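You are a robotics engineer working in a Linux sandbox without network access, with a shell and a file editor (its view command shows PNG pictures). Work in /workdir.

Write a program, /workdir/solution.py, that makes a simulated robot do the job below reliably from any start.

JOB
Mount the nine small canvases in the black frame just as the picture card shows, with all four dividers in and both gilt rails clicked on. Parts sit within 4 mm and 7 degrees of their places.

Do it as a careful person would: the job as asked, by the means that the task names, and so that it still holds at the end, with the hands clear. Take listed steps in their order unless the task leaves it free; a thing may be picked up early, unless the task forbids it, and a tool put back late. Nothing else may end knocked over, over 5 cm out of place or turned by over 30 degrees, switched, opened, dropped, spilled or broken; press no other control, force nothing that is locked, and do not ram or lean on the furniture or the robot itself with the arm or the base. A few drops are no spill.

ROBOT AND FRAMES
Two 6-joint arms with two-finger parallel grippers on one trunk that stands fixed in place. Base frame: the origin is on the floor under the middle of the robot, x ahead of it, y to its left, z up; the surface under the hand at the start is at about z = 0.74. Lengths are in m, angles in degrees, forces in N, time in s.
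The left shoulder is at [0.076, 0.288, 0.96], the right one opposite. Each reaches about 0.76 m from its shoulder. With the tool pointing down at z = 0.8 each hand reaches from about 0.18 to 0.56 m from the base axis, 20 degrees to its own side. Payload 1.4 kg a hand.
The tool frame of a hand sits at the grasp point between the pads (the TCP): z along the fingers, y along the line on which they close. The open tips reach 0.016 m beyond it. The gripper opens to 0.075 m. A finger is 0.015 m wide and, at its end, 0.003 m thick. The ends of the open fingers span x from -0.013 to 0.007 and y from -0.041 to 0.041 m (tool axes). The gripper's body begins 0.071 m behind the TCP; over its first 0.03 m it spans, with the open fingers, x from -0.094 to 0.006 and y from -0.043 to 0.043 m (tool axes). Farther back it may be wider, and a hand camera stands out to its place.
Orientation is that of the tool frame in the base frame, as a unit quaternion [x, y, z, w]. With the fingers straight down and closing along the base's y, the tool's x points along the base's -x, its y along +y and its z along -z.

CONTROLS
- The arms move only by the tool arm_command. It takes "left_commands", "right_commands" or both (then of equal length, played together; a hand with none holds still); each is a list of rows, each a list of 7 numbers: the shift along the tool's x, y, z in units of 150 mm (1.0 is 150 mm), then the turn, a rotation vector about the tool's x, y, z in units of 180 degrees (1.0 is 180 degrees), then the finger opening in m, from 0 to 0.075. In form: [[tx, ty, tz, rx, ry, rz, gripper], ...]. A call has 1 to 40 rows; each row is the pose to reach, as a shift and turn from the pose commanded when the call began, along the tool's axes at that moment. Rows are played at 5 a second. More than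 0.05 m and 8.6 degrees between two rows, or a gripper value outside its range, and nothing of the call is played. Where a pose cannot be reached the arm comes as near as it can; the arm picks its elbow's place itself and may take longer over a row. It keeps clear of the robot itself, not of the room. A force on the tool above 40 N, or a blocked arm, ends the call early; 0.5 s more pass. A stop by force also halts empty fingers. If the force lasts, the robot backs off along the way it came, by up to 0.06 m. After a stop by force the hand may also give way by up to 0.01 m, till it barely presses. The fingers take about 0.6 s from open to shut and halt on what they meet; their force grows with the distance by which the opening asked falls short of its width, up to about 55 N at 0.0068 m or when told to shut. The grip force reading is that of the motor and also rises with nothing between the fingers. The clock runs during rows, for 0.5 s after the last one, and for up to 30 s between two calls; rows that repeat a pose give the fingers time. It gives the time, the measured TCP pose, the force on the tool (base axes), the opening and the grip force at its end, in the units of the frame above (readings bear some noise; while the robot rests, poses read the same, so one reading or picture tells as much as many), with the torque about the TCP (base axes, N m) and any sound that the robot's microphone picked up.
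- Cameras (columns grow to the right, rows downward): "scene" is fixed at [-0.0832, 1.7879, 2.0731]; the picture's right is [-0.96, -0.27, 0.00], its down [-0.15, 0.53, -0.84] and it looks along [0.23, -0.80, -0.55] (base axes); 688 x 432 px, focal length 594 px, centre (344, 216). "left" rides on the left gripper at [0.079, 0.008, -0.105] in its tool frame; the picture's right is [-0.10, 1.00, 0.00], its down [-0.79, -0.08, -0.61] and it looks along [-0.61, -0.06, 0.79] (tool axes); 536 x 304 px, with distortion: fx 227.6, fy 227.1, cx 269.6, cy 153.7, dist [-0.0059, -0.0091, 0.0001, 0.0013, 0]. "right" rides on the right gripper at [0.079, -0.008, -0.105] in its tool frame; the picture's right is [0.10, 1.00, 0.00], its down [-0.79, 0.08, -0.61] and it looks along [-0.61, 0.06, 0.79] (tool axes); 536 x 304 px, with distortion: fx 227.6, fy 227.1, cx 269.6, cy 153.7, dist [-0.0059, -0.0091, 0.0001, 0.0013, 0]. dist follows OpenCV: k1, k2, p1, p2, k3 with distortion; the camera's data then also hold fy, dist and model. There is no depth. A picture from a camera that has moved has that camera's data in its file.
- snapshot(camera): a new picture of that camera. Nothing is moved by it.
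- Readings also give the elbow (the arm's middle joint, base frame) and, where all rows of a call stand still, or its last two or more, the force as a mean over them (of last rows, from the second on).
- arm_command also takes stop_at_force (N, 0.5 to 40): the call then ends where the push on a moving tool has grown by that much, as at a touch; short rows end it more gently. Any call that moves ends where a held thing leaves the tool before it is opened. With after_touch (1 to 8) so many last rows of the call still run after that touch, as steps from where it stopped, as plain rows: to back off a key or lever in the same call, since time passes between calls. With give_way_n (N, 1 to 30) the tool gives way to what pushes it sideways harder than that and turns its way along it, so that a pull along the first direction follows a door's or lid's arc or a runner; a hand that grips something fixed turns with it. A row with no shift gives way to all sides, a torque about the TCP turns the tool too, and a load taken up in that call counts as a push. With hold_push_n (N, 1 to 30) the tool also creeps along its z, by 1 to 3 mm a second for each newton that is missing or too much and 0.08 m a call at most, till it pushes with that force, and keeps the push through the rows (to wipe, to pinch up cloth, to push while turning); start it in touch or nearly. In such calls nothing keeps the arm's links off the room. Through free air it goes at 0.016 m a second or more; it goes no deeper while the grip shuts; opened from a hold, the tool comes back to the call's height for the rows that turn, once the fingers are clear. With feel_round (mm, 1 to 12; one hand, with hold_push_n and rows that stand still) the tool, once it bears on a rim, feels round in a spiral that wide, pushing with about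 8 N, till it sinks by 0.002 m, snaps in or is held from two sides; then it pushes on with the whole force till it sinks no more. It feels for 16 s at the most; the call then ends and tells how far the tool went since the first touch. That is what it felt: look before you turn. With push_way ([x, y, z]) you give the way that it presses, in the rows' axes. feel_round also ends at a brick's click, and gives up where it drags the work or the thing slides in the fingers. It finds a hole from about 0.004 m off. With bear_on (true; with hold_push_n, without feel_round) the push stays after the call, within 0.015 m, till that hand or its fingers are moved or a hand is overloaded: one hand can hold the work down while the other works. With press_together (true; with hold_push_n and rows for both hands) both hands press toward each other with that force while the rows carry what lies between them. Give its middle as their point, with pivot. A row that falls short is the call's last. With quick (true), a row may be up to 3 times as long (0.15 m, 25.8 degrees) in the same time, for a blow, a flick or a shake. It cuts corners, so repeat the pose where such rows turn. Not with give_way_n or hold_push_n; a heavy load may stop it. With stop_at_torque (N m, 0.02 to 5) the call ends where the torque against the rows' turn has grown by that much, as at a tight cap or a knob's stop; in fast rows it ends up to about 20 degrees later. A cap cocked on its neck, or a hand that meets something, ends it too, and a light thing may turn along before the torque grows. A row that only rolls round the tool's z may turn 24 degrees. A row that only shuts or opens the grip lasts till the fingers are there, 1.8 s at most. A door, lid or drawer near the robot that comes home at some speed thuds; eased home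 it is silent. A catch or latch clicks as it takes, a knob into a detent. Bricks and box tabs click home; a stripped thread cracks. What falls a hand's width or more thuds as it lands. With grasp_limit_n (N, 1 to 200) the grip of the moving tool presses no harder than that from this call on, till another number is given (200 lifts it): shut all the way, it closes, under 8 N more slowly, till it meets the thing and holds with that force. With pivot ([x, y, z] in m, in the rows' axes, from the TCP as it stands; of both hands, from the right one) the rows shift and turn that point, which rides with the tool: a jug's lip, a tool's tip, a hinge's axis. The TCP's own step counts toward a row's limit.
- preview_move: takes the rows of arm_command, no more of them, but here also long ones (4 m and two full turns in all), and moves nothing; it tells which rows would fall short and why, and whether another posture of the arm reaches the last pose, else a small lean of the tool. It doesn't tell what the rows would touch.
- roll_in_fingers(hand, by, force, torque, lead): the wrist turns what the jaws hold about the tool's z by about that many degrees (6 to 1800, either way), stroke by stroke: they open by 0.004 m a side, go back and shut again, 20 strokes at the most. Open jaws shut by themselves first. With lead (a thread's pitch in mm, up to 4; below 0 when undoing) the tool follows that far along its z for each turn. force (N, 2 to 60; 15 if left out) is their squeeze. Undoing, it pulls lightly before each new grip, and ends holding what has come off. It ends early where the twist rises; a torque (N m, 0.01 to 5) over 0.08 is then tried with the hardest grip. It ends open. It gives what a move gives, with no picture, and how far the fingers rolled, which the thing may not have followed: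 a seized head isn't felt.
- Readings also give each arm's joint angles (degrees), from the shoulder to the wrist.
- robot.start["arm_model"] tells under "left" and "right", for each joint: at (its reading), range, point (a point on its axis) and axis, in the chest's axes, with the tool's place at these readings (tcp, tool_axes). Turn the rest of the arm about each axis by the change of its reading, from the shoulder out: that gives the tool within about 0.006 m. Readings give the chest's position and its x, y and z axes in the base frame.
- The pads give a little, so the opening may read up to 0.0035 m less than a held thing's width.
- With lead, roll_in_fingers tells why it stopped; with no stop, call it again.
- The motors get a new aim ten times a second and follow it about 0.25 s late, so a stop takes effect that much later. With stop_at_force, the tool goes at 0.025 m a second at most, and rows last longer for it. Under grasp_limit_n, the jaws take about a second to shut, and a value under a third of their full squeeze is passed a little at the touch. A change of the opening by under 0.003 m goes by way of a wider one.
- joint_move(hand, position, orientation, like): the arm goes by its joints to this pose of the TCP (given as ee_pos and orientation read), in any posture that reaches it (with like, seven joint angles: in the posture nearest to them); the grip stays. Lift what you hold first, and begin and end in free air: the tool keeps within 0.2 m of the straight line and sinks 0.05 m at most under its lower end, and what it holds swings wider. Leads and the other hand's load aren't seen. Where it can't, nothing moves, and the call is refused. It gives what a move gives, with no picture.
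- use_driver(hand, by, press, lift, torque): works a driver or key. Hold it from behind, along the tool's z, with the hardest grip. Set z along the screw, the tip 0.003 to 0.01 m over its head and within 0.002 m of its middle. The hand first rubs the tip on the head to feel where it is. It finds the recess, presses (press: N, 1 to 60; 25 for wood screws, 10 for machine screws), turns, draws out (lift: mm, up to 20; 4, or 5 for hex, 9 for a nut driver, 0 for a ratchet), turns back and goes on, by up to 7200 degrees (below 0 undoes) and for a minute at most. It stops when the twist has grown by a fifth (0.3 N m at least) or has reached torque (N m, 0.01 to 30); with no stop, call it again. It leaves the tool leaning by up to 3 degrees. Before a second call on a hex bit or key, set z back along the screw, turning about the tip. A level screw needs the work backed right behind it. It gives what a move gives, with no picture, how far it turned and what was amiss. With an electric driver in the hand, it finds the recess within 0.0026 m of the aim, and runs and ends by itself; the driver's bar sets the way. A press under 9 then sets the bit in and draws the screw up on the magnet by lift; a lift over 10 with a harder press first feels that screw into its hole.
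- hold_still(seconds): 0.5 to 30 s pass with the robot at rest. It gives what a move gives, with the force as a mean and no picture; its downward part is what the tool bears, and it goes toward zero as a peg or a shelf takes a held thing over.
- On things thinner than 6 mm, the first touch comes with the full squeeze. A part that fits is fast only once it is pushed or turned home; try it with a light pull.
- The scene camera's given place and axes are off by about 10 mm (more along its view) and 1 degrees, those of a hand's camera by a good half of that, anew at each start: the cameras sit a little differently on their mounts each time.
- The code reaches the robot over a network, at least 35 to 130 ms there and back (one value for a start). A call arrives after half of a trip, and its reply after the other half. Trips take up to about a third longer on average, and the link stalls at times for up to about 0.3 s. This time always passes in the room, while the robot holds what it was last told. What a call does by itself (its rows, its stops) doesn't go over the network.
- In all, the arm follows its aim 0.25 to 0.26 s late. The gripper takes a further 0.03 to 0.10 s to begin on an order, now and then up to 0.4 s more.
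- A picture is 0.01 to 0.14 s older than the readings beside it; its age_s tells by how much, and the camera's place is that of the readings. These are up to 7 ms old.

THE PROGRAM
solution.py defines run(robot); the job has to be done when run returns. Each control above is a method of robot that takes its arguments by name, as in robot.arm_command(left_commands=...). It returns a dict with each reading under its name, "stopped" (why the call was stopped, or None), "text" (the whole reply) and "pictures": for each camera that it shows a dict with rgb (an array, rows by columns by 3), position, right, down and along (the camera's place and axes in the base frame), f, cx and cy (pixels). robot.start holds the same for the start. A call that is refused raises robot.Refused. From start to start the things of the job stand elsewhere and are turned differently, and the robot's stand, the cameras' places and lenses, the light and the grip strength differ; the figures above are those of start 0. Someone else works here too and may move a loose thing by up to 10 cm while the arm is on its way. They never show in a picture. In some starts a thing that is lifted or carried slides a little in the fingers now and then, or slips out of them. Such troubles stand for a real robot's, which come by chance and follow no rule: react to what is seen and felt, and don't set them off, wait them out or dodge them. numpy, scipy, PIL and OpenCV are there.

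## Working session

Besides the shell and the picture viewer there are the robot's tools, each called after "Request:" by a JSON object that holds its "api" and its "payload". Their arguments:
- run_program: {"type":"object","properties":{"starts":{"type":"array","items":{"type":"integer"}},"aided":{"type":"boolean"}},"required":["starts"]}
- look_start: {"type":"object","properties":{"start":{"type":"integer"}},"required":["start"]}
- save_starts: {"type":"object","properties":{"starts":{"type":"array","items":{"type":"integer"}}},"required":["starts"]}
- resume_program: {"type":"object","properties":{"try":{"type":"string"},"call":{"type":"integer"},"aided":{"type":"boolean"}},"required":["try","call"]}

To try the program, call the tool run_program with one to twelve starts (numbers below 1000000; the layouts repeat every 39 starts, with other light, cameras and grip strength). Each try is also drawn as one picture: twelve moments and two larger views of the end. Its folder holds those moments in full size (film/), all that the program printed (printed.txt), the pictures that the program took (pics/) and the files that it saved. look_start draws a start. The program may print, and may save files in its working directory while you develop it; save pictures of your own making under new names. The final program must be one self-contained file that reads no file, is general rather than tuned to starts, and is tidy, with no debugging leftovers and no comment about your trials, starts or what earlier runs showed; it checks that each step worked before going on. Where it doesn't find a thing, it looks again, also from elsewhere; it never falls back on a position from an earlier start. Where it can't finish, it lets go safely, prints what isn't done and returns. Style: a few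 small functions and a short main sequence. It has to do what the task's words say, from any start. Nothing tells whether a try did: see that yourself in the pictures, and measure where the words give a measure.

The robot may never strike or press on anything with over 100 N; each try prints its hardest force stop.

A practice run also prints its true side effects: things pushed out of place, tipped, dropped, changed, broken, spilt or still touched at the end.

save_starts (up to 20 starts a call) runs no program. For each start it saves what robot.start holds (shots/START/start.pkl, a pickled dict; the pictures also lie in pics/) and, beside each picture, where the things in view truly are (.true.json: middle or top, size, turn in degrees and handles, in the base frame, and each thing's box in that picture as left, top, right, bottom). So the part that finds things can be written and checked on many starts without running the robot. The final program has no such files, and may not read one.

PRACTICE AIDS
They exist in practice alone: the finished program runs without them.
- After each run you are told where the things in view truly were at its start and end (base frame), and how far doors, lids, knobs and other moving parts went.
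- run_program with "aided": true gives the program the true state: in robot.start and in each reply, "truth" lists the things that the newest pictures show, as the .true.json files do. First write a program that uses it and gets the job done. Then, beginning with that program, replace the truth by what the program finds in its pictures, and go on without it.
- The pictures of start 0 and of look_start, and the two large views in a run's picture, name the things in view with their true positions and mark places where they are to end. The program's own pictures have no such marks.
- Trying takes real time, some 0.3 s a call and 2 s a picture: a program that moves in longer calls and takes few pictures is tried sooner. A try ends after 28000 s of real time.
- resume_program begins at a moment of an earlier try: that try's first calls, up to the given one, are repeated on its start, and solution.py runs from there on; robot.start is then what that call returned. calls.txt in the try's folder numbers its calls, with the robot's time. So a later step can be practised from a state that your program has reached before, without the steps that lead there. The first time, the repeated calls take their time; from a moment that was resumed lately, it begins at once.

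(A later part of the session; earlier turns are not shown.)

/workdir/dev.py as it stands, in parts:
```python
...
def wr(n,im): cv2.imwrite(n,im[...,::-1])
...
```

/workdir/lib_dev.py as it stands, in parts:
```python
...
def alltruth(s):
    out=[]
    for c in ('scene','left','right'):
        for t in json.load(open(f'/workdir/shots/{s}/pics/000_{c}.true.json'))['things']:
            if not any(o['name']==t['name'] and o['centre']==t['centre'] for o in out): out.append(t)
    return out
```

```bash
cd /workdir; cat src/40_arm.py src/45_plan.py
```

```text
# ---------------------------------------------------------------- one arm

OPEN, TIP = 0.075, 0.016
STIFFNESS = np.array([80, 80, 80, 40, 10, 10])


def stirred(rows, radii):
    """The rows with small level circles laid over them, which free the joints from friction."""
    phases = 2 * np.pi * np.arange(len(rows)) / 3
    return [shift(*(T[:3, 3] + (radius * np.cos(phase), radius * np.sin(phase), 0)))
            @ turn(0, 0, 150 * radius * np.cos(0.75 * phase)) @ pose(T[:3, :3])
            for T, radius, phase in zip(rows, radii, phases)]


def facing(point, yaw, lean, away, angle):
    """The hand whose camera sees a point from that far, at an angle to the fingers' line."""
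    hand, a = hand_at(0, 0, 0, yaw, lean), np.radians(angle)
    seen = np.array([0.079 - away * np.sin(a), 0, -0.105 + away * np.cos(a)])
    return shift(*(point - apply(hand, seen))) @ hand


LOOKS = np.array([facing(np.zeros(3), *choice) for choice in itertools.product(
    range(0, 360, 15), (-10, 0, 12, 24, 36), (0.19, 0.23, 0.27, 0.32, 0.38, 0.45), (14, 21, 28))])


class Arm:
    """Moves one hand in true coordinates: the motors' readings corrected by joint offsets."""

    def __init__(self, robot, name, side):
        self.robot, self.name, self.side = robot, name, side
        self.base = self.read_base = np.array([0.06, 0.3 * side, 0.96])
        self.offsets, self.opening, self.heard = np.zeros(6), OPEN, ''
        self.note(robot.start)
        self.first = self.aim = self.reading
        lens = robot.start['pictures'][name]
        axes = Rotation.from_matrix(np.c_[lens['right'], lens['down'], lens['along']]).as_matrix()
        self.mount = inverse(self.reading) @ pose(axes, lens['position'])

    def note(self, reply):
        self.reply, self.gap = reply, reply[self.name + '_finger_gap']
        self.reading = pose(Rotation.from_quat(reply[self.name + '_orientation']).as_matrix(),
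                            reply[self.name + '_ee_pos'])
        self.heard += str(reply.get('heard') or '')

    def corrected(self, T):
        return forward(self.base, joints(self.read_base, T) + self.offsets)

    def as_read(self, T):
        return forward(self.read_base, joints(self.base, T) - self.offsets)

    @property
    def hand(self):
        return self.corrected(self.reading)

    @property
    def goal(self):
        return self.corrected(self.aim)

    def reaches(self, T):
        return margin(self.base, T, self.offsets)

    def around(self, radius, swing, z, yaw, lean):
        """A pose round the shoulder; angles count outward, to the arm's own side."""
        x, y, _ = apply(flat(*self.base, swing * self.side), np.array([radius, 0, 0]))
        return hand_at(x, y, z, yaw * self.side, lean)

    def within(self, T, spare=8, room=0.01):
        """The pose, drawn in until the arm reaches it and kept off the robot's body."""
        for _ in range(60):
            out = (T[:3, 3] - self.base) * [1, 1, 0]
            if room_to_trunk(T) < room:
                T = shift(0.004, 0, 0) @ T
            elif self.reaches(T) < spare:
                T = shift(*(unit(out) * 0.005 * np.sign(0.3 - np.linalg.norm(out)) - (0, 0, 0.002 * (T[2, 3] > 0.9)))) @ T
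            else:
                break
        return T

    def vantage(self, points, rate=lambda eyes: 0):
        """A pose from which the points show clear of the fingers; rate weighs the camera's place."""
        hands = shift(*points.mean(0)) @ LOOKS
        cameras = hands @ self.mount
        seen = np.einsum('nji,nkj->nki', cameras[:, :3, :3], points - cameras[:, None, :3, 3])
        across, down = np.abs(seen[..., 0]) / seen[..., 2], seen[..., 1] / seen[..., 2]
        hidden = (across > 1.05) | (down < -0.6) | (down > np.clip(across - 0.2, -0.07, 0.3))
        eyes = cameras[:, :3, 3] - points.mean(0)
        cost = (8 * hidden.mean(1) + 10 * np.linalg.norm(eyes, axis=1) + rate(eyes)
                + np.abs(joints(self.base, hands)[:, 5] - joints(self.base, self.goal)[5]) / 300)
        free = (self.reaches(hands) > 8) & (room_to_trunk(hands) > 0.01) & (hands[:, 2, 3] > BENCH + 0.07)
        return self.within(hands[np.argmin(cost + 100 * ~free - np.minimum(self.reaches(hands), 0))])

    def look(self):
        picture = self.robot.snapshot(camera=self.name)['pictures'][self.name]
        return View(picture, self.hand, self.mount, self.gap)

    def play(self, poses, **options):
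        """Plays true poses, one a row."""
        if self.reaches(np.array(poses)).min() < -3:
            raise Trouble(f'the {self.name} arm does not reach there')
        aims = [self.as_read(T) for T in poses]
        for first in range(0, len(aims), 40):
            part = aims[first:first + 40]
            rows = [[*(to_vector(inverse(self.aim) @ T) / np.repeat([0.15, 180], 3)), self.opening]
                    for T in part]
            self.note(self.robot.arm_command(**{self.name + '_commands': rows}, **options))
            self.aim = self.reading if self.reply['stopped'] else part[-1]
            if self.reply['stopped']:
                raise Trouble(f"the {self.name} arm was stopped: {self.reply['stopped']}")

    def polar(self, T):
        x, y, z = T[:3, 3] - self.base
        swing = np.degrees(np.arctan2(y, x))
        upright = turn(0, 0, -swing) @ T @ turn(0, 180, 0)
        return np.r_[np.hypot(x, y), swing, z,
                     Rotation.from_matrix(upright[:3, :3]).as_euler('ZYX', degrees=True)]

    def path(self, start, end, step):
        """Rows from one pose to another, swinging round the shoulder."""
        a, b = self.polar(start), self.polar(end)
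        length = np.linalg.norm([b[0] - a[0], np.radians(b[1] - a[1]) * max(a[0], b[0]), b[2] - a[2]])
        angle = np.linalg.norm(np.abs(b[3:] - a[3:] + [b[1] - a[1], 0, 0])) + abs(b[1] - a[1]) / 4
        return [flat(*self.base, swing) @ flat(r, 0, z, yaw) @ turn(0, lean, 0) @ turn(side, 0, 0)
                @ turn(0, 180, 0) for r, swing, z, yaw, lean, side
                in np.linspace(a, b, int(max(length / step, angle / 7)) + 2)[1:]]

    def move(self, T, step=0.012):
        self.play(self.path(self.goal, T, step) + [T])

    def travel(self, T):
        """Goes to a pose by a way that is high enough and within reach."""
        start, rows = self.goal, []
        way = self.path(start, T, 0.025)
        spare, room = min(8, *self.reaches(np.array([start, T]))), min(0.01, *room_to_trunk(np.array([start, T])))
        for k, row in enumerate(way[:-1]):
            rise = np.clip(BENCH + 0.095 - row[2, 3], 0, 0.01 * min(k + 1, len(way) - 1 - k))
            rows += self.path(rows[-1] if rows else start, self.within(shift(0, 0, rise) @ row, spare, room), 0.04)
        self.play(rows + self.path(rows[-1] if rows else start, T, 0.04) + [T])

    def settle(self, T, tolerance):
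        """Comes to rest on a pose; what the readings still show as missing is made up for."""
        rows = self.path(self.goal, T, 0.008)
        for radius, count in ((0.007, 15), (0.006, 12), (0.006, 12), (0.006, 12)):
            self.play(rows + stirred([T] * count, np.linspace(radius, 0, count)) + [T])
            rows, miss = [], to_vector(inverse(levelled(T, T[2, 3])) @ self.hand @ inverse(T) @ levelled(T, T[2, 3]))
            if np.hypot(*miss[:2]) < tolerance and abs(miss[2]) < 0.0015 and abs(miss[5]) < 600 * tolerance:
                break
            self.aim = self.aim @ from_vector(0.7 * to_vector(inverse(self.aim) @ self.reading))

    def pressed(self, T):
        """The shift of the aim for each newton that the soft arm is to press straight down."""
        q = joints(self.base, T)
        jacobian = np.array([forward(self.base, q + np.degrees(e))[:3, 3] - T[:3, 3]
                             for e in 1e-4 * np.eye(6)]).T / 1e-4
        return -(jacobian / STIFFNESS) @ jacobian[2]

    def fingers(self, opening):
        self.opening = float(np.clip(opening, 0, OPEN))
        self.play([self.goal] * 4)

    def find_mount(self, views):
        """Finds where the camera truly sits from the outline of the open fingers."""
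        shares = [(k, (j + 0.5) / n) for k, n in enumerate((14, 3, 2, 14, 12, 6)) for j in range(n)]
        points = np.array([FINGER_OUTLINE[k] * (1 - s) + FINGER_OUTLINE[k + 1] * s for k, s in shares])
        along = unit(np.array([FINGER_OUTLINE[k + 1] - FINGER_OUTLINE[k] for k, _ in shares]))
        points = points + [0, self.gap / 2, 0]
        points, along = np.r_[points, points * [1, -1, 1]], np.r_[along, along * [-1, 1, -1]]

        def pixels(offset, points=points):
            return views[0].project(apply(inverse(self.mount), points - offset))

        image = np.mean([view.sharp for view in views], 0)
        normals = unit(pixels(0, points + 1e-4 * along) - pixels(0))[:, ::-1] * [1, -1]
        brightness = np.log(cv2.GaussianBlur(image.mean(2), (0, 0), 1.1) + 10)
        grid = np.array(list(itertools.product(np.arange(-0.018, 0.019, 0.0015), repeat=3)))
        tried = pixels(grid[:, None])
        steps = sample(brightness, tried + 2 * normals) - sample(brightness, tried - 2 * normals)
        offset = grid[np.clip(steps, -0.6, 0.6).mean(1).argmax()]
        for search in (4, 2, 2):
            found, strength = find_edges(image, pixels(offset), normals, np.ones_like(points), search)
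            found, trust = pixels(offset) + found[:, None] * normals, np.minimum(strength / 40, 1)
            offset = least_squares(lambda o: trust * np.sum((found - pixels(o)) * normals, 1),
                                   offset, loss='cauchy', f_scale=0.5, x_scale=0.001).x
        self.mount = self.rough_mount = shift(*offset) @ self.mount

    def calibrate(self, sightings, frame):
        """Solves joint offsets, base and camera mount from (reading, frame in the camera) pairs;
        gives the frame's pose and the misfit. The hand's first reading anchors the base."""
        spread = np.array([0.6, 1, 1, 3, 2, 4, 1, 1, 90] + [0.0005] * 3 + [0.4] * 3 + [0.003] * 3)
        angles = [joints(self.read_base, reading) for reading, _ in sightings]
        first = joints(self.read_base, self.first)

        def errors(scaled):
            x = scaled * spread
            self.offsets = x[:6]
            self.base = self.first[:3, 3] - forward(np.zeros(3), first + x[:6])[:3, 3] + x[15:]
            self.mount = shift(0, 0, TIP) @ from_vector(x[9:15]) @ shift(0, 0, -TIP) @ self.rough_mount
            misses = [to_vector(inverse(forward(self.base, q + x[:6])) @ frame @ flat(x[6], x[7], 0, x[8])
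                                @ inverse(self.mount @ seen)) for q, (_, seen) in zip(angles, sightings)]
            return np.r_[np.ravel(misses / np.repeat([0.001, 0.25], 3)), scaled]

        best = least_squares(errors, np.zeros(len(spread)), loss='soft_l1').x
        misfit, x = np.sqrt(np.mean(errors(best)[:-len(spread)] ** 2)), best * spread
        return frame @ flat(x[6], x[7], 0, x[8]), misfit


# ---------------------------------------------------------------- planning grips

LIFT = shift(0, 0, 0.045)
TIP_CORNERS = np.array([(x, y, z) for x, z in ((0.0055, 0.0159), (-0.0073, 0.0124)) for y in (-0.002, 0.002)])


def tip_at(point, hand):
    """The hand turned like the given one, with the fingers' lowest corner at a point."""
    corners = TIP_CORNERS @ hand[:3, :3].T
    return pose(hand[:3, :3], point - [*corners[:, :2].mean(0), corners[:, 2].min()])


def grips(shape):
    """Poses of the hand in a part's frame. Bars are held near one end, so that this end shows."""
    back = {SHORT: 0.058, LONG: 0.056, RAIL: 0.045}.get(shape)
    sides, leans = ((90, 270), range(-8, 33, 8)) if back else ((0, 90, 180, 270), (-26, -13, 0, 10, 20, 30, 40))
    return [turn(0, 0, side) @ tip_at(np.array([-(back or 0.0003 * lean), 0, shape.height - 0.008]),
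                                      hand_at(0, 0, 0, 0, lean)) for side in sides for lean in leans]


def hand_points(opening):
    """Corners of the fingers, the gripper's body and the camera, in the tool frame."""
    fingers = [(x, opening / 2 + y, z) for z, front, thick in
               ((0.014, -0.008, 0.003), (0.004, -0.015, 0.005), (-0.012, -0.029, 0.008), (-0.03, -0.045, 0.015))
               for x, y in ((0.006, thick), (front, thick), (front, 0))]
    body = [(x, y, z) for x, z in ((-0.094, -0.071), (0.096, -0.092), (0.111, -0.112)) for y in (0.012, 0.04)]
    points = np.array(fingers + body)
    return np.r_[points, points * [1, -1, 1]]


def outline(shape, room=0.0):
    """Points all over a part's underside, and some room round it."""
    x, y = (np.linspace(-half, half, int(half / 0.012) + 2) for half in shape.half + room)
    return np.array([(a, b, 0.004) for a in x for b in y])


def intrusion(poses, points, obstacles):
    """How deep the points, carried by each pose, reach into the obstacles (pose, half, height)."""
    world = np.einsum('nij,kj->nki', poses[:, :3, :3], points) + poses[:, None, :3, 3]
    depth = np.full(len(poses), -1.0)
    for T, half, height in obstacles:
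        local = apply(inverse(T), world)
        inside = np.minimum((half - np.abs(local[..., :2])).min(2), height - local[..., 2])
        depth = np.maximum(depth, inside.max(1))
    return depth


def effort(arm, hands):
    """How awkward it is for an arm to work at each of these poses."""
    spare = np.minimum(arm.reaches(hands), arm.reaches(LIFT @ hands))
    room = np.minimum(room_to_trunk(hands), room_to_trunk(LIFT @ hands))
    lean = np.degrees(np.arccos(np.clip(-hands[..., 2, 2], -1, 1)))
    cost = (np.maximum(24 - spare, 0) / 10) ** 2 + (lean / 24) ** 2 + np.maximum(0.02 - room, 0) / 0.005
    return np.where((spare > 6) & (room > 0), cost, np.inf)


def plan_hop(arms, shape, now, goals, spots, obstacles, banned=()):
    """The first move on the cheapest way from now to one of the goals, maybe by way of spots
    where the part is set down and taken anew: (cost, arm, grip, target, is it the goal)."""
    options = [(arm, G) for arm in arms for G in grips(shape)]
    first, last = np.zeros((2, len(options)))
    ends, between = np.zeros(len(options), int), np.zeros((len(options), len(spots)))
    for k, (arm, G) in enumerate(options):
        def cost(poses, weight=1):
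            hands = np.array(poses) @ G
            allowed = [not any(arm is who and np.abs(hand - T).max() < 0.01 for who, T in banned)
                       for hand in hands] if banned else True
            return np.where(allowed, weight * effort(arm, hands), np.inf)

        cramped = intrusion((now @ G)[None], hand_points(2 * shape.half[0] + 0.012), obstacles)[0]
        first[k] = cost([now])[0] + max(cramped + 0.003, 0) / 0.001
        at_goals = cost(goals, 2)
        last[k], ends[k] = at_goals.min(), at_goals.argmin()
        between[k] = cost(spots) if len(spots) else 0
    ahead = np.full(len(spots), np.inf)
    for _ in range(3):
        onward = np.minimum(last, (between + ahead).min(1, initial=np.inf))
        ahead = 2 + (between + onward[:, None]).min(0)
    total = first[:, None] + np.c_[last, between + ahead]
    k, way = np.unravel_index(total.argmin(), total.shape)
    return total[k, way], *options[k], spots[way - 1] if way else goals[ends[k]], way == 0
```

```bash
cd /workdir; cat dev.py t25.py lib_dev.py; cat t22.py
```

```text
# dev harness: loads the sources, adds logging
import glob,pickle,time,os,sys,json
for _f in sorted(glob.glob('/workdir/src/[0-9]*.py')): exec(compile(open(_f).read(),_f,'exec'))
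np.set_printoptions(suppress=True,linewidth=200,precision=2)
def mm(T): v=to_vector(T); return np.r_[v[:3]*1000,v[3:]].round(2)
def say(*a):
    with open('log.txt','a') as f: print(*a,file=f)
def draw(view,items,K=2,gam=0.6):
    im=cv2.resize((255*np.clip(view.rgb/255.,0,1)**gam).astype(np.uint8),None,fx=K,fy=K,interpolation=cv2.INTER_CUBIC)
    for i,(s,T) in enumerate(items):
        P,n,c=view.edges(s,T,items[:i]+items[i+1:])
        if len(P)==0: continue
        uv=view.pixels(apply(T,P)); off,st=find_edges(view.sharp,uv,n,c,2)
        for u,o,w in zip(uv,off,st):
            cv2.circle(im,tuple(np.round(((u+.5)*K-.5)*8).astype(int)),6,(0,255,0) if abs(o)<1 and w>10 else (255,0,0),-1,cv2.LINE_AA,3)
    return im
def wr(n,im): cv2.imwrite(n,im[...,::-1])
def things(arm):
    return arm.robot.snapshot(camera=arm.name)['truth']
def tpose(t): return flat(t['centre'][0],t['centre'][1],t['foot_top_z'][0],t['yaw'])
_VIEWS=[]; TAG=['']
def _look(self):
    r=self.robot.snapshot(camera=self.name); p=r['pictures'][self.name]
    with open('views.pkl','ab') as f: pickle.dump(dict(n=len(_VIEWS),arm=self.name,p={k:v for k,v in p.items() if k!='rgb'},base=self.base,reading=self.reading,offsets=self.offsets,mount=self.mount,gap=self.gap,truth=r.get('truth'),tag=TAG[0],time=self.reply['time_s']),f)
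    _VIEWS.append(1); v=View(p,self.hand,self.mount,self.gap); v.n=len(_VIEWS)-1; v.truth=r.get('truth'); return v
Arm.look=_look
def views(d,final=False):
    out=[]; fs=[f for f in sorted(glob.glob(d+'/pics/*.png'),key=lambda f:int(f.split('/')[-1].split('_')[0])) if '/000_' not in f]
    with open(d+'/views.pkl','rb') as f:
        while True:
            try: out.append(pickle.load(f))
            except EOFError: break
    last={m['arm']:m for m in out}
    for m,f in zip(out,fs):
        m['file']=f
        if final: m.update({k:v for k,v in last[m['arm']].items() if k in('offsets','mount','base')})
    return out
def mkview(m):
    base=np.array([.06,.3 if m['arm']=='left' else -.3,.96])
    v=View(dict(m['p'],rgb=cv2.imread(m['file'])[...,::-1].copy()),forward(m.get('base',base),joints(base,m['reading'])+m['offsets']),m['mount'],m['gap']); v.n=m['n']; v.truth=m['truth']; return v
def grid(ims,c):
    h=max(i.shape[0] for i in ims); w=max(i.shape[1] for i in ims); o=np.zeros(((len(ims)+c-1)//c*h,c*w,3),np.uint8)
    for k,i in enumerate(ims): o[k//c*h:k//c*h+i.shape[0],k%c*w:k%c*w+i.shape[1]]=i
    return o
exec(open('dev.py').read())
from lib_dev import alltruth
import sys
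class A:
    def __init__(s,side): s.side=side; s.base=np.array([.06,.3*side,.96]); s.name='LR'[side<0]
    def reaches(s,T): return margin(s.base,T,0)
arms=[A(1),A(-1)]
PL={SHORT:[flat(x,0,.006,0) for x in(-.033,.033)],LONG:[flat(0,y,.006,90) for y in(-.033,.033)],RAIL:[flat(x,0,.016,0) for x in(-.107,.107)]}
def sim(s,XT,XMAX):
    tr=alltruth(s); F=tpose([t for t in tr if 'frame' in t['name']][0]); edge=.295 if s in(3,30) else .185; parts=[]; fixed=[]
    for t in tr:
        sh={'short divider':SHORT,'long divider':LONG,'gilt rail':RAIL}.get(t['name']) or next((c for c in CANVASES if c.name==t['name']),None)
        if sh: parts.append([sh,tpose(t),False])
        if sh in(SHORT,LONG): fixed.append((levelled(tpose(t),BENCH),np.array([.022,.07]),.012))
    out=''
    def obst(me): return fixed+[(F,FRAME.half,.016)]+[(p[1],p[0].half,p[0].height) for p in parts if p is not me]
    def spots(p,extra=[]):
        sh=p[0]; P=np.array([flat(x,y,BENCH,yaw_of(F)+yaw) for x in np.arange(max(edge+.04,.24),.52,.028) for y in np.arange(-.46,.44,.04) for yaw in (range(0,180,15) if sh in BARS else range(0,360,30))])
        corners=np.einsum('nij,kj->nki',P[:,:3,:3],outline(sh))+P[:,None,:3,3]
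        ok=(intrusion(P,outline(sh,.018),obst(p)+extra)<0)&(corners[...,0].min(1)>edge+.01)&(abs(corners[...,1]).max(1)<.5)
        return list(P[ok])+([F@flat(0,y,.016,90) for y in(-.111,.111)] if sh in BARS else [])
    if F[0,3]>XMAX:
        opts=[]
        for dy in np.arange(-.06,.061,.02):
            d=np.array([max(XT,edge+.1)-F[0,3],dy,0]); S=np.array([shift(*(d*k))@F for k in np.linspace(.3,1,5)]); pts=outline(FRAME,.008)
            bl=[p for p in parts if intrusion(S,pts,[(p[1],p[0].half,p[0].height)]).max()>0 and p[1][2,3]<BENCH+.005]
            opts.append((len(bl)+abs(F[1,3]+dy+.01)/.04+100*(intrusion(S,pts,fixed).max()>0),dy,bl,S))
        c,dy,bl,S=min(opts,key=lambda o:o[0]); out+='pull %.2f>%.2f y%.2f c%.0f '%(F[0,3],S[-1][0,3],S[-1][1,3],c)
        for p in bl:
            sp=spots(p,[(T,FRAME.half,.016) for T in S]); c,arm,G,T,done=plan_hop(arms,p[0],p[1],sp,[],obst(p)); out+='clr%.0f '%c; p[1]=T
        F=S[-1]
    else: out+='F %.2f %.2f '%(F[0,3],F[1,3])
    free={k:list(v) for k,v in PL.items()}; hops=0; worst=0
    order=[p for sh in(SHORT,LONG) for p in parts if p[0] is sh]+sorted([p for p in parts if p[0] in CANVASES],key=lambda p:np.hypot(p[1][0,3]-.06,p[1][1,3]+.3))+[p for p in parts if p[0] is RAIL]
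    for p in order:
        sh=p[0]; places=free[sh] if sh in BARS else [flat(*CELLS[CANVASES.index(sh)],.006,0)]
        goals=[F@P@turn(0,0,a) for P in places for a in((0,180) if sh in BARS else(0,))]; w=''
        for k in range(5):
            c,arm,G,T,done=plan_hop(arms,sh,p[1],goals,spots(p),obst(p))
            if k==0 and (c>16 and np.hypot(*(p[1][:2,3]-arms[1].base[:2]))>.6):
                d=(arms[1].base-p[1][:3,3])*[1,1,0]; p[1]=shift(*(unit(d)*(np.linalg.norm(d)-.52)))@p[1]; w+='f'; continue
            if not np.isfinite(c): w+='!!'; break
            w+=arm.name+'%d'%round(180-tilt_of(G))+('*' if c>14 else ''); p[1]=T; hops+=1
            if done:
                worst=max(worst,effort(arm,T@G))
                if sh in BARS: free[sh]=[P for P in places if distance(F@P,T)>.01]
                break
        out+=w+' '
    return out,hops,worst
if __name__=='__main__':
    XT,XMAX=float(sys.argv[1]),float(sys.argv[2]); H=[]
    for s in range(39):
        o,h,w=sim(s,XT,XMAX); H.append((h,w)); print(s,o,h,'%.1f'%w,flush=True)
    print(np.mean(H,0))
import pickle, json, numpy as np, cv2
def load(s): return pickle.load(open(f'/workdir/shots/{s}/start.pkl','rb'))
def truth(s): return json.load(open(f'/workdir/shots/{s}/pics/000_scene.true.json'))['things']
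def save(n,rgb): cv2.imwrite(f'/workdir/v/{n}.png',rgb[...,::-1])
def up(a,k): return cv2.resize(a,None,fx=k,fy=k,interpolation=cv2.INTER_CUBIC)
def grid(ims,c):
    h=max(i.shape[0] for i in ims); w=max(i.shape[1] for i in ims)
    r=(len(ims)+c-1)//c
    o=np.zeros((r*h,c*w,3),np.uint8)
    for k,i in enumerate(ims): o[k//c*h:k//c*h+i.shape[0],k%c*w:k%c*w+i.shape[1]]=i
    return o
def alltruth(s):
    out=[]
    for c in ('scene','left','right'):
        for t in json.load(open(f'/workdir/shots/{s}/pics/000_{c}.true.json'))['things']:
            if not any(o['name']==t['name'] and o['centre']==t['centre'] for o in out): out.append(t)
    return out
exec(open('dev.py').read())
import sys
d=sys.argv[1]; V=views(d); print(len(V))
def rel(m):
    F=tpose([t for t in m['truth'] if 'frame' in t['name']][0]); v=mkview(m)
    t=min((t for t in m['truth'] if t['name'].endswith('divider')),key=lambda t:np.linalg.norm(t['centre']-v.hand[:3,3]))
    return (apply(inverse(F),np.array(t['centre']))*1000).round(1),t['foot_top_z']
for m in V[int(sys.argv[2]):int(sys.argv[3])]:
    try: print(m['n'],*rel(m),end=' | ')
    except Exception as e: print(m['n'],'-',end=' | ')
wr('v/a.png',grid([cv2.resize(mkview(V[int(k)]).picture['rgb'],None,fx=1.6,fy=1.6,interpolation=cv2.INTER_CUBIC) for k in sys.argv[4:]],2))
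```

```bash
cd /workdir; cat lab.py; echo ------; cat exp.py; echo -----; cat solution.py; ls runs; cat data.py | head -50
```

```text
exec(open('/workdir/exp.py').read())
def grip2(shape,back,depth,side,lean):
    a=np.radians(lean); low=max(.0159*np.cos(a)+.0055*np.sin(a),.0124*np.cos(a)-.0073*np.sin(a))
    return turn(0,0,side)@hand_at(-back-.01*np.sin(a),0,shape.height-depth+low,0,lean)
def meas(arm,shape,H,F,placed):
    v=arm.look(); pl=[(s,F@T) for s,T in placed]
    G,q=v.fit(FRAME,F,[.004,.004,.003,1,1,1],[(shape,v.hand@H)]+pl)
    Q,q2=v.fit(shape,v.hand@H,[.001,.002,.0003,.3,.3,1],[(FRAME,G)]+[(s,G@T) for s,T in placed],searches=(5,3,2,2))
    return G,inverse(v.hand)@Q,Q,v
def held_truth(v,Q):
    t=min((t for t in v.truth if 'divider' in t['name'] and 'rest' not in t['name'] or 'rail' in t['name'] or 'canvas' in t['name']),key=lambda t:np.linalg.norm(t['centre']-Q[:3,3])); return np.round((np.array(t['foot_top_z'])-BENCH)*1000).astype(int)
def tilted(T,zb,dx,dy,dz,roll,yaw):
    e=shift(.007,0,zb); return T@shift(dx/1000,dy/1000,dz/1000)@e@turn(0,0,yaw)@turn(0,roll,0)@inverse(e)
def keyed(keys):
    out=[]
    for a,b in zip(keys,keys[1:]): out+=list(np.linspace(a[1:],b[1:],int(b[0])+1)[1:])
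    return np.array(out)
def tilt_rows(arm,T,H,zb,rim,keys):
    give=arm.pressed(T@inverse(H)); rows=[]
    for k,(dx,dz,roll,N,stir,ay,aw) in enumerate(keyed(keys)):
        ph=2*np.pi*k/3
        rows.append(shift(*(give*N+stir/1000*np.array([np.cos(ph),np.sin(ph),0])))@tilted(T,zb,dx,ay*np.sin(2*np.pi*k/7),dz,roll,aw*np.sin(2*np.pi*k/4+.7))@inverse(H))
    return rows
def trunk(robot):
    A=Arm(robot,'right',-1); B=Arm(robot,'left',1); B.move(hand_at(.24,.52,.96,55)); rs=np.random.RandomState(START); out=[]
    for k in range(1500):
        y=rs.uniform(-.55,.08); z=rs.choice([.765,.8,.85,.93]); lean=rs.choice([-25,-15,0,0,0,10,20,35]); yaw=rs.uniform(-130,150)
        xs=np.arange(.42,.1,-.009); Ts=[hand_at(x,y,z,yaw,lean) for x in xs]; ok=A.reaches(np.array(Ts))>2
        if ok.sum()<6: continue
        i=ok.argmax(); j=i+np.r_[ok[i:],False].argmin(); Ts=Ts[i:j]
        if len(Ts)<6 or xs[j-1]>.3: continue
        via=[around(A,.36,-10,.9,0,0)]
        rows=[[*(to_vector(inverse(A.aim)@P)/np.repeat([.15,180],3)),.066] for P in via+Ts]
        try: t=robot.preview_move(right_commands=rows)['text']
        except robot.Refused as e: say('refused',e); continue
        out.append((y,z,lean,yaw,xs[i:j],t))
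        if len(out)>=450: break
    pickle.dump(out,open('trunk.pkl','wb'))
------
exec(open('/workdir/dev.py').read())
def viewpoint(point,yaw,lean,away,angle=24):
    hand=hand_at(0,0,0,yaw,lean); a=np.radians(angle)
    return shift(*(point-apply(hand,np.array([.079-away*np.sin(a),0,-.105+away*np.cos(a)]))))@hand
def near(arm,T):
    for k in range(40):
        d=(T[:3,3]-arm.base)*[1,1,0]; r=np.linalg.norm(d)
        if arm.reaches(T)>=8 and r>.19: break
        T=shift(*(unit(d)*.01*np.sign(.3-r)))@shift(0,0,-.004*(T[2,3]>.9))@T
    return T
def calib(arm,F):
    TAG[0]='mount'; arm.find_mount(); m=arm.mount; arm.opening=0; S=[]; c=F[:3,3]; d=c-arm.base; rad=np.degrees(np.arctan2(d[1],d[0])); TAG[0]='calib'
    for yaw,lean,away in ((0,0,.3),(-60,0,.25),(-25,22,.30),(0,28,.42),(0,10,.42),(0,22,.24),(60,0,.25),(0,0,.21)):
        arm.move(near(arm,viewpoint(c,rad+yaw,lean,away,28))); v=arm.look()
        if not S: G,q=find_frame(v,c,1)
        else: G,q=v.fit(FRAME,F,[.015,.015,.015,4,4,4],searches=(16,10,6,4,3,2))
        if q>.5:
            S.append((arm.reading,inverse(v.camera)@G)); F,e=arm.calibrate(S,F,m)
    say('calib',len(S),arm.offsets,(arm.base-arm.read_base)*1000,'%.2f'%e)
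    return F
def around(A,r,swing,z,yaw,lean):
    return hand_at(*(A.base[:2]+r*np.array([np.cos(np.radians(swing)),A.side*np.sin(np.radians(swing))])),z,yaw*A.side,lean)
START=int(os.getcwd().split('start')[-1]) if 'start' in os.getcwd() else -1
def grip(part,along,depth,height,back,lean):
    # hand pose in the part's frame; faces +y (back=0) or -y (180); fingers' lowest point depth below the top
    a=np.radians(lean); low=TIP*np.cos(a)+.006*abs(np.sin(a))
    return turn(0,0,90+back)@hand_at(-along-TIP*np.sin(a),0,height-depth+low,0,lean)
def where(t): return (t['name'],t['centre'],t['yaw'],t['tilt'])
def pick(arm,shape,P,G,width,others=()):
    arm.opening=width+.018
    arm.move(shift(0,0,.07)@P@G,shift(0,0,.035)@P@G); v=arm.look()
    Q,q=v.fit(shape,P,[.008,.008,.004,.5,.5,3],others); say('pre',q,mm(inverse(P)@Q))
    P=levelled(Q,Q[2,3]); arm.move(shift(0,0,.015)@P@G,P@G,step=.008,settle=.006)
    v=arm.look(); Q,q=v.fit(shape,P,[.003,.003,.002,.3,.3,2],others,searches=(6,4,2,2)); E=G@inverse(v.hand)@Q; say('at',q,mm(E))
    arm.fingers(0); E=E.copy(); e=to_vector(E); H=inverse(G)@from_vector([0,e[1],e[2],e[3],0,0])
    arm.move(shift(0,0,.035)@P@G,step=.01); v=arm.look(); Q,q=v.fit(shape,v.hand@H,[.001,.002,.0003,.3,.3,1],searches=(5,3,2,2)); say('lifted',q,mm(inverse(v.hand@H)@Q),arm.gap,tz(arm))
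    return H
def tz(arm,name='divider'):
    p=arm.hand[:3,3]; t=min((t for t in things(arm) if name in t['name']),key=lambda t:np.linalg.norm(t['centre']-p)); return t['centre'],t['foot_top_z']
def measure(arm,shape,H,F,place,placed,tag):
    v=arm.look(); pl=[(s,F@T) for s,T in placed]
    G,q=v.fit(FRAME,F,[.004,.004,.003,1,1,1],[(shape,v.hand@H)]+pl)
    Q,q2=v.fit(shape,v.hand@H,[.001,.002,.0003,.3,.3,1],[(FRAME,G)]+[(s,G@T) for s,T in placed],searches=(5,3,2,2))
    E=inverse(G@place)@Q
    say(tag,'q %.2f %.2f'%(q,q2),'frame',mm(inverse(F)@G),'inhand',mm(inverse(v.hand@H)@Q),'ERR',mm(E),'F',arm.reply[arm.name+'_contact_force'],'lag',((arm.hand-arm.goal)[:3,3]*1000).round(1))
    wr('m%d_%s.png'%(time.time(),tag),draw(v,[(FRAME,G),(shape,Q)]+[(s,G@T) for s,T in placed]))
    return G,inverse(v.hand)@Q,E

def lean_for(arm,mk,poses):
    for lean in range(0,45,5):
        if min(arm.reaches(shift(0,0,dz)@P@mk(lean)) for P in poses for dz in (0,.04))>14: return lean
    raise Trouble('no lean')

def snd(arm):
    t=[l for l in arm.reply['text'].split('\n') if not l.startswith(('left','right','time','chest'))]
    if t: say('   TEXT',t,[k for k in arm.reply if not k.startswith(('left','right','time','chest'))])
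def put(arm,shape,H,F,place,placed,rim):
    tgt=lambda dz:F@shift(0,0,dz)@place@inverse(H)
    arm.move(tgt(.04)); F,H,E=measure(arm,shape,H,F,place,placed,'high')
    for k in range(3):
        arm.move(tgt(rim+.005),step=.01,settle=.007); F,H,E=measure(arm,shape,H,F,place,placed,'hover')
        if abs(E[0,3])<.0006 and abs(E[1,3])<.0008 and abs(yaw_of(E))<.25: break
    for k in range(3):
        arm.play(stirred([tgt(z) for z in np.linspace(rim+.003 if k==0 else -.005,-.005,21)],.004+.002*k,.003)+[tgt(-.005)]*2); snd(arm)
        F2,H2,E=measure(arm,shape,H,F,place,placed,'down')
        if E[2,3]<.0015: break
    return F,H
def check(arm,F,items):
    arm.opening=0; c=F[:3,3]; d=c-arm.base; rad=np.degrees(np.arctan2(d[1],d[0]))
    T=viewpoint(c,rad,5,.25,26)
    for k in range(20):
        if arm.reaches(T)<8: T=shift(*(-unit(d*[1,1,0])*.01))@T
    arm.move(T); v=arm.look(); G,q=v.fit(FRAME,F,[.004,.004,.003,1,1,1],[(s,F@T) for s,T in items]); sc=[(FRAME,G)]+[(s,G@T) for s,T in items]
    for i,(s,T) in enumerate(items):
        Q,q=v.fit(s,G@T,[.003,.003,.003,2,1,1],sc[:i+1]+sc[i+2:],searches=(5,3,2,2)); say('  check',i,'%.2f'%q,mm(inverse(G@T)@Q))
    wr('check%d.png'%time.time(),draw(v,sc)); return G

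def search(arm,T,H,rim,top,low,n,amp,per,stir=0):
    # T: seated part pose
    P=shift(0,0,rim)@T; give=arm.pressed(P@inverse(H)); rows=[]
    for k,(z,g) in enumerate(zip(np.linspace(top,low,n),np.ones(n))):
        w=np.array(amp)*np.sin(2*np.pi*k/np.array(per))*min(1,(n-1-k)/4)
        d=np.array([0,0,z]) if z>0 else give*z/give[2]
        rows.append(shift(*d)@P@flat(w[0]/1000,w[1]/1000,0,w[2])@inverse(H))
    arm.play(stirred(rows,stir,stir*.5) if stir else rows); snd(arm)
    return (arm.hand@H)[2,3]-T[2,3]
-----
exec(open('/workdir/lab.py').read())
def run(robot):
    L,R=Arm(robot,'left',1),Arm(robot,'right',-1); out=[]
    for A,B in ((L,R),(R,L)):
        B.move(around(B,.26,55,.96,55,0))
        bias=np.zeros(6)
        A.move(around(A,.36,-30,.9,0,0))
        for r,sw,yaw,lean in ((.45,-40,0,0),(.3,0,60,0),(.55,-30,-20,25),(.42,-45,-120,0)):
            T=around(A,r,sw,.815,yaw,lean); q=joints(A.base,T); up=joints(A.base,shift(0,0,.02)@T)-q
            d=np.where(up<-1e-6,-1,1)*np.maximum(abs(up),[1.6,1.6,1.6,1.6,3,3])
            A.move(shift(0,0,.03)@T)
            def go(d,bias,n=4):
                A.play([forward(A.base,q+bias+d*s) for s in [1,1]+list(np.linspace(1,0,n+1))+[0]]); return q-joints(A.base,A.hand)
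            a,b=go(d,0),go(-d,0); dead=(b-a)/2*np.sign(d); say(A.name[0],r,'dead',dead,'grav',(a+b)/2)
            e=[]
            for k in range(4):
                m=go(d,bias); bias=bias+m; e.append(mm(inverse(T)@A.hand)[[0,1,2,5]])
            say('   ilc',*e)
            r1=A.reading; A.note(robot.hold_still(seconds=4)); c=mm(inverse(r1)@A.reading)[:3]
            T2=shift(0,0,-.012)@T; A.play([forward(A.base,joints(A.base,shift(0,0,-z)@T)+bias) for z in (.003,.006,.009,.012,.012)])
            say('   creep',c,'down',mm(inverse(T2)@A.hand))
            A.move(shift(0,0,.035)@T)
        A.move(around(A,.36,-30,.9,0,0),around(A,.26,55,.96,55,0))
002_start1
004_start1
005_start0
005_start11
005_start18
005_start23
005_start37
005_start5
006_start11
006_start23
006_start37
007_start23
008_start23
009_start23
010_start11
010_start23
011_start11
011_start23
012_start11
012_start23
013_start11
013_start23
014_start17
014_start20
014_start3
014_start30
014_start6
014_start8
015_start11
015_start15
015_start17
015_start18
015_start19
015_start3
015_start30
015_start6
016_start23
017_start0
017_start11
017_start18
017_start23
017_start37
017_start5
018_start11
018_start18
018_start5
019_start18
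019_start5
exec(open('/workdir/dev.py').read())
RUNS=['runs/014_start8']+[f'runs/015_start{s}' for s in (3,11,15,17,18,19,30,6)]
def world(V):
    seen=[]
    for t in (t for m in V for t in m['truth']):
        if not any(o['name']==t['name'] and np.linalg.norm(np.subtract(o['centre'],t['centre']))<.02 for o in seen): seen.append(t)
    return seen
def restpose(W):
    d=[t for t in W if 'divider' in t['name'] and 'rest' not in t['name']]; c=np.mean([t['centre'] for t in d],0); return flat(c[0],c[1],BENCH,d[0]['yaw'])
```

View /workdir/start0/pics/000_scene.png

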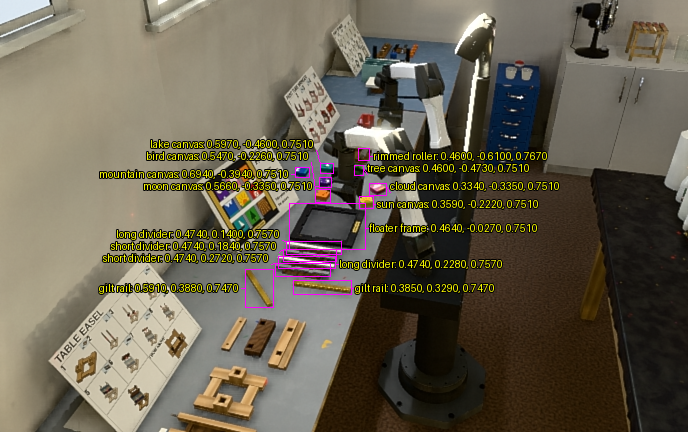

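```bash
cd /workdir; cat > t26.py <<'E'
exec(open('dev.py').read())
from lib_dev import alltruth
names=set()
im=np.full((900,1500,3),255,np.uint8)
def px(p): return (int(750-p[1]*1000),int(900-p[0]*1000))
for s in range(39):
    tr=alltruth(s)
    o=''
    for t in tr:
        names.add(t['name']); n=t['name']
        col=(0,0,0) if 'frame' in n else (150,150,150) if 'divider' in n else (200,150,0) if 'rail' in n else (255,0,0) if 'canvas' in n else (0,0,255)
        cv2.circle(im,px(t['centre']),5 if 'frame' in n else 3,col,-1)
    f=[t for t in tr if 'frame' in t['name']][0]
    d=[t for t in tr if t['name'].endswith('divider')]; r=[t for t in tr if t['name']=='gilt rail']
    print(s,'F %.2f %.2f %.0f'%(*f['centre'][:2],f['yaw']),'D %.2f %.2f %.0f'%(*np.mean([t['centre'] for t in d],0)[:2],d[0]['yaw']),'R',*['%.2f %.2f %.0f;'%(*t['centre'][:2],t['yaw']) for t in r],len([t for t in tr if 'canvas' in t['name']]))
print(names)
for x in np.arange(.1,.9,.1): cv2.line(im,px((x,.75)),px((x,-.75)),(220,220,220)); cv2.putText(im,'%.1f'%x,px((x,.74)),0,.5,(0,0,0))
for y in np.arange(-.7,.71,.1): cv2.line(im,px((0,y)),px((.9,y)),(220,220,220)); cv2.putText(im,'%.1f'%y,px((.02,y)),0,.5,(0,0,0))
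wr('v/a.png',im)
E
python3 t26.py
```

```text
0 F 0.46 -0.03 -89 D 0.47 0.21 -90 R 0.39 0.33 -87; 0.59 0.39 -136; 8
1 F 0.44 -0.12 -90 D 0.44 0.10 -90 R 0.38 0.25 -89; 0.46 0.34 64; 9
2 F 0.47 0.02 -92 D 0.48 0.25 -95 R 0.43 0.38 -92; 0.50 0.48 -87; 9
3 F 0.54 -0.14 -90 D 0.51 0.10 -96 R 0.48 0.22 -96; 0.51 0.34 -104; 9
4 F 0.43 0.02 -94 D 0.32 0.27 -80 R 0.41 0.51 -86; 0.32 0.43 79; 8
5 F 0.37 -0.05 -91 D 0.42 0.19 -83 R 0.34 0.34 -85; 0.44 0.45 101; 9
6 F 0.48 -0.05 171 D 0.37 0.28 -89 R 0.44 0.14 97; 0.61 0.44 -39; 9
7 F 0.34 -0.04 178 D 0.38 0.20 -92 R 0.48 0.33 -82; 0.34 0.41 -99; 9
8 F 0.39 0.07 -86 D 0.44 0.30 -90 R 0.43 0.43 -90; 0.43 0.52 -114; 9
9 F 0.52 -0.04 -100 D 0.49 0.20 -90 R 0.55 0.39 -80; 0.43 0.33 -93; 9
10 F 0.42 0.07 -93 D 0.43 0.30 -91 R 0.49 0.48 101; 0.36 0.55 -88; 9
11 F 0.44 0.01 -90 D 0.44 0.24 -93 R 0.39 0.38 -89; 0.52 0.43 87; 9
12 F 0.45 -0.09 -95 D 0.52 0.18 -114 R 0.55 0.40 85; 0.54 0.34 -85; 9
13 F 0.45 0.03 91 D 0.44 0.25 -90 R 0.60 0.38 81; 0.43 0.47 -111; 9
14 F 0.47 -0.09 -88 D 0.53 0.15 -89 R 0.56 0.27 -93; 0.43 0.34 -100; 9
15 F 0.46 -0.13 -85 D 0.40 0.11 -88 R 0.42 0.32 83; 0.55 0.24 85; 9
16 F 0.51 0.02 -93 D 0.48 0.26 -91 R 0.52 0.39 -95; 0.55 0.47 -82; 9
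17 F 0.44 -0.09 -90 D 0.35 0.15 -94 R 0.45 0.29 -89; 0.41 0.39 105; 9
18 F 0.34 -0.04 -90 D 0.46 0.19 -90 R 0.46 0.34 -76; 0.31 0.43 85; 9
19 F 0.46 0.07 -90 D 0.44 0.30 -90 R 0.37 0.42 88; 0.39 0.54 -65; 9
20 F 0.48 -0.03 -92 D 0.46 0.20 -91 R 0.38 0.35 -91; 0.56 0.46 79; 9
21 F 0.49 -0.03 -89 D 0.47 0.21 -91 R 0.38 0.34 -101; 0.56 0.43 92; 9
22 F 0.41 -0.14 -91 D 0.42 0.10 -99 R 0.34 0.23 -95; 0.29 0.33 -102; 9
23 F 0.39 -0.09 -90 D 0.38 0.15 -91 R 0.37 0.28 -89; 0.54 0.38 -104; 9
24 F 0.45 0.01 -80 D 0.47 0.25 -93 R 0.48 0.38 -87; 0.41 0.46 -114; 9
25 F 0.44 -0.05 -91 D 0.34 0.20 -87 R 0.44 0.45 112; 0.58 0.34 88; 9
26 F 0.46 0.02 -91 D 0.47 0.27 -106 R 0.36 0.50 -88; 0.52 0.41 -94; 9
27 F 0.52 -0.03 -87 D 0.49 0.20 -92 R 0.46 0.35 -92; 0.52 0.46 101; 9
28 F 0.57 0.02 -93 D 0.53 0.25 -94 R 0.54 0.37 -90; 0.53 0.46 -92; 9
29 F 0.50 -0.15 88 D 0.46 0.11 -91 R 0.49 0.22 -90; 0.43 0.32 50; 9
30 F 0.58 -0.09 2 D 0.54 0.15 -90 R 0.58 0.27 -86; 0.61 0.37 77; 9
31 F 0.48 0.03 -89 D 0.47 0.26 -90 R 0.49 0.37 -90; 0.48 0.46 61; 9
32 F 0.44 0.02 -88 D 0.45 0.25 -97 R 0.44 0.37 -90; 0.48 0.45 -104; 9
33 F 0.46 0.02 -92 D 0.44 0.25 -90 R 0.39 0.37 -86; 0.50 0.48 60; 9
34 F 0.43 -0.09 -92 D 0.45 0.15 -95 R 0.36 0.28 -87; 0.39 0.36 -68; 9
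35 F 0.54 -0.04 -90 D 0.51 0.24 -89 R 0.49 0.41 88; 0.55 0.37 -92; 9
36 F 0.50 -0.13 -85 D 0.46 0.10 -94 R 0.47 0.23 -82; 0.54 0.31 -75; 9
37 F 0.39 -0.09 -90 D 0.37 0.14 -88 R 0.37 0.26 -91; 0.31 0.34 -107; 9
38 F 0.54 -0.09 -90 D 0.44 0.15 -93 R 0.52 0.27 -92; 0.48 0.37 -84; 9
{'lake canvas', 'divider rest', 'long divider', 'cloud canvas', 'floater frame', 'bird canvas', 'sun canvas', 'barn canvas', 'gilt rail', 'rimmed roller', 'tree canvas', 'short divider', 'moon canvas', 'mountain canvas', 'field canvas'}
```

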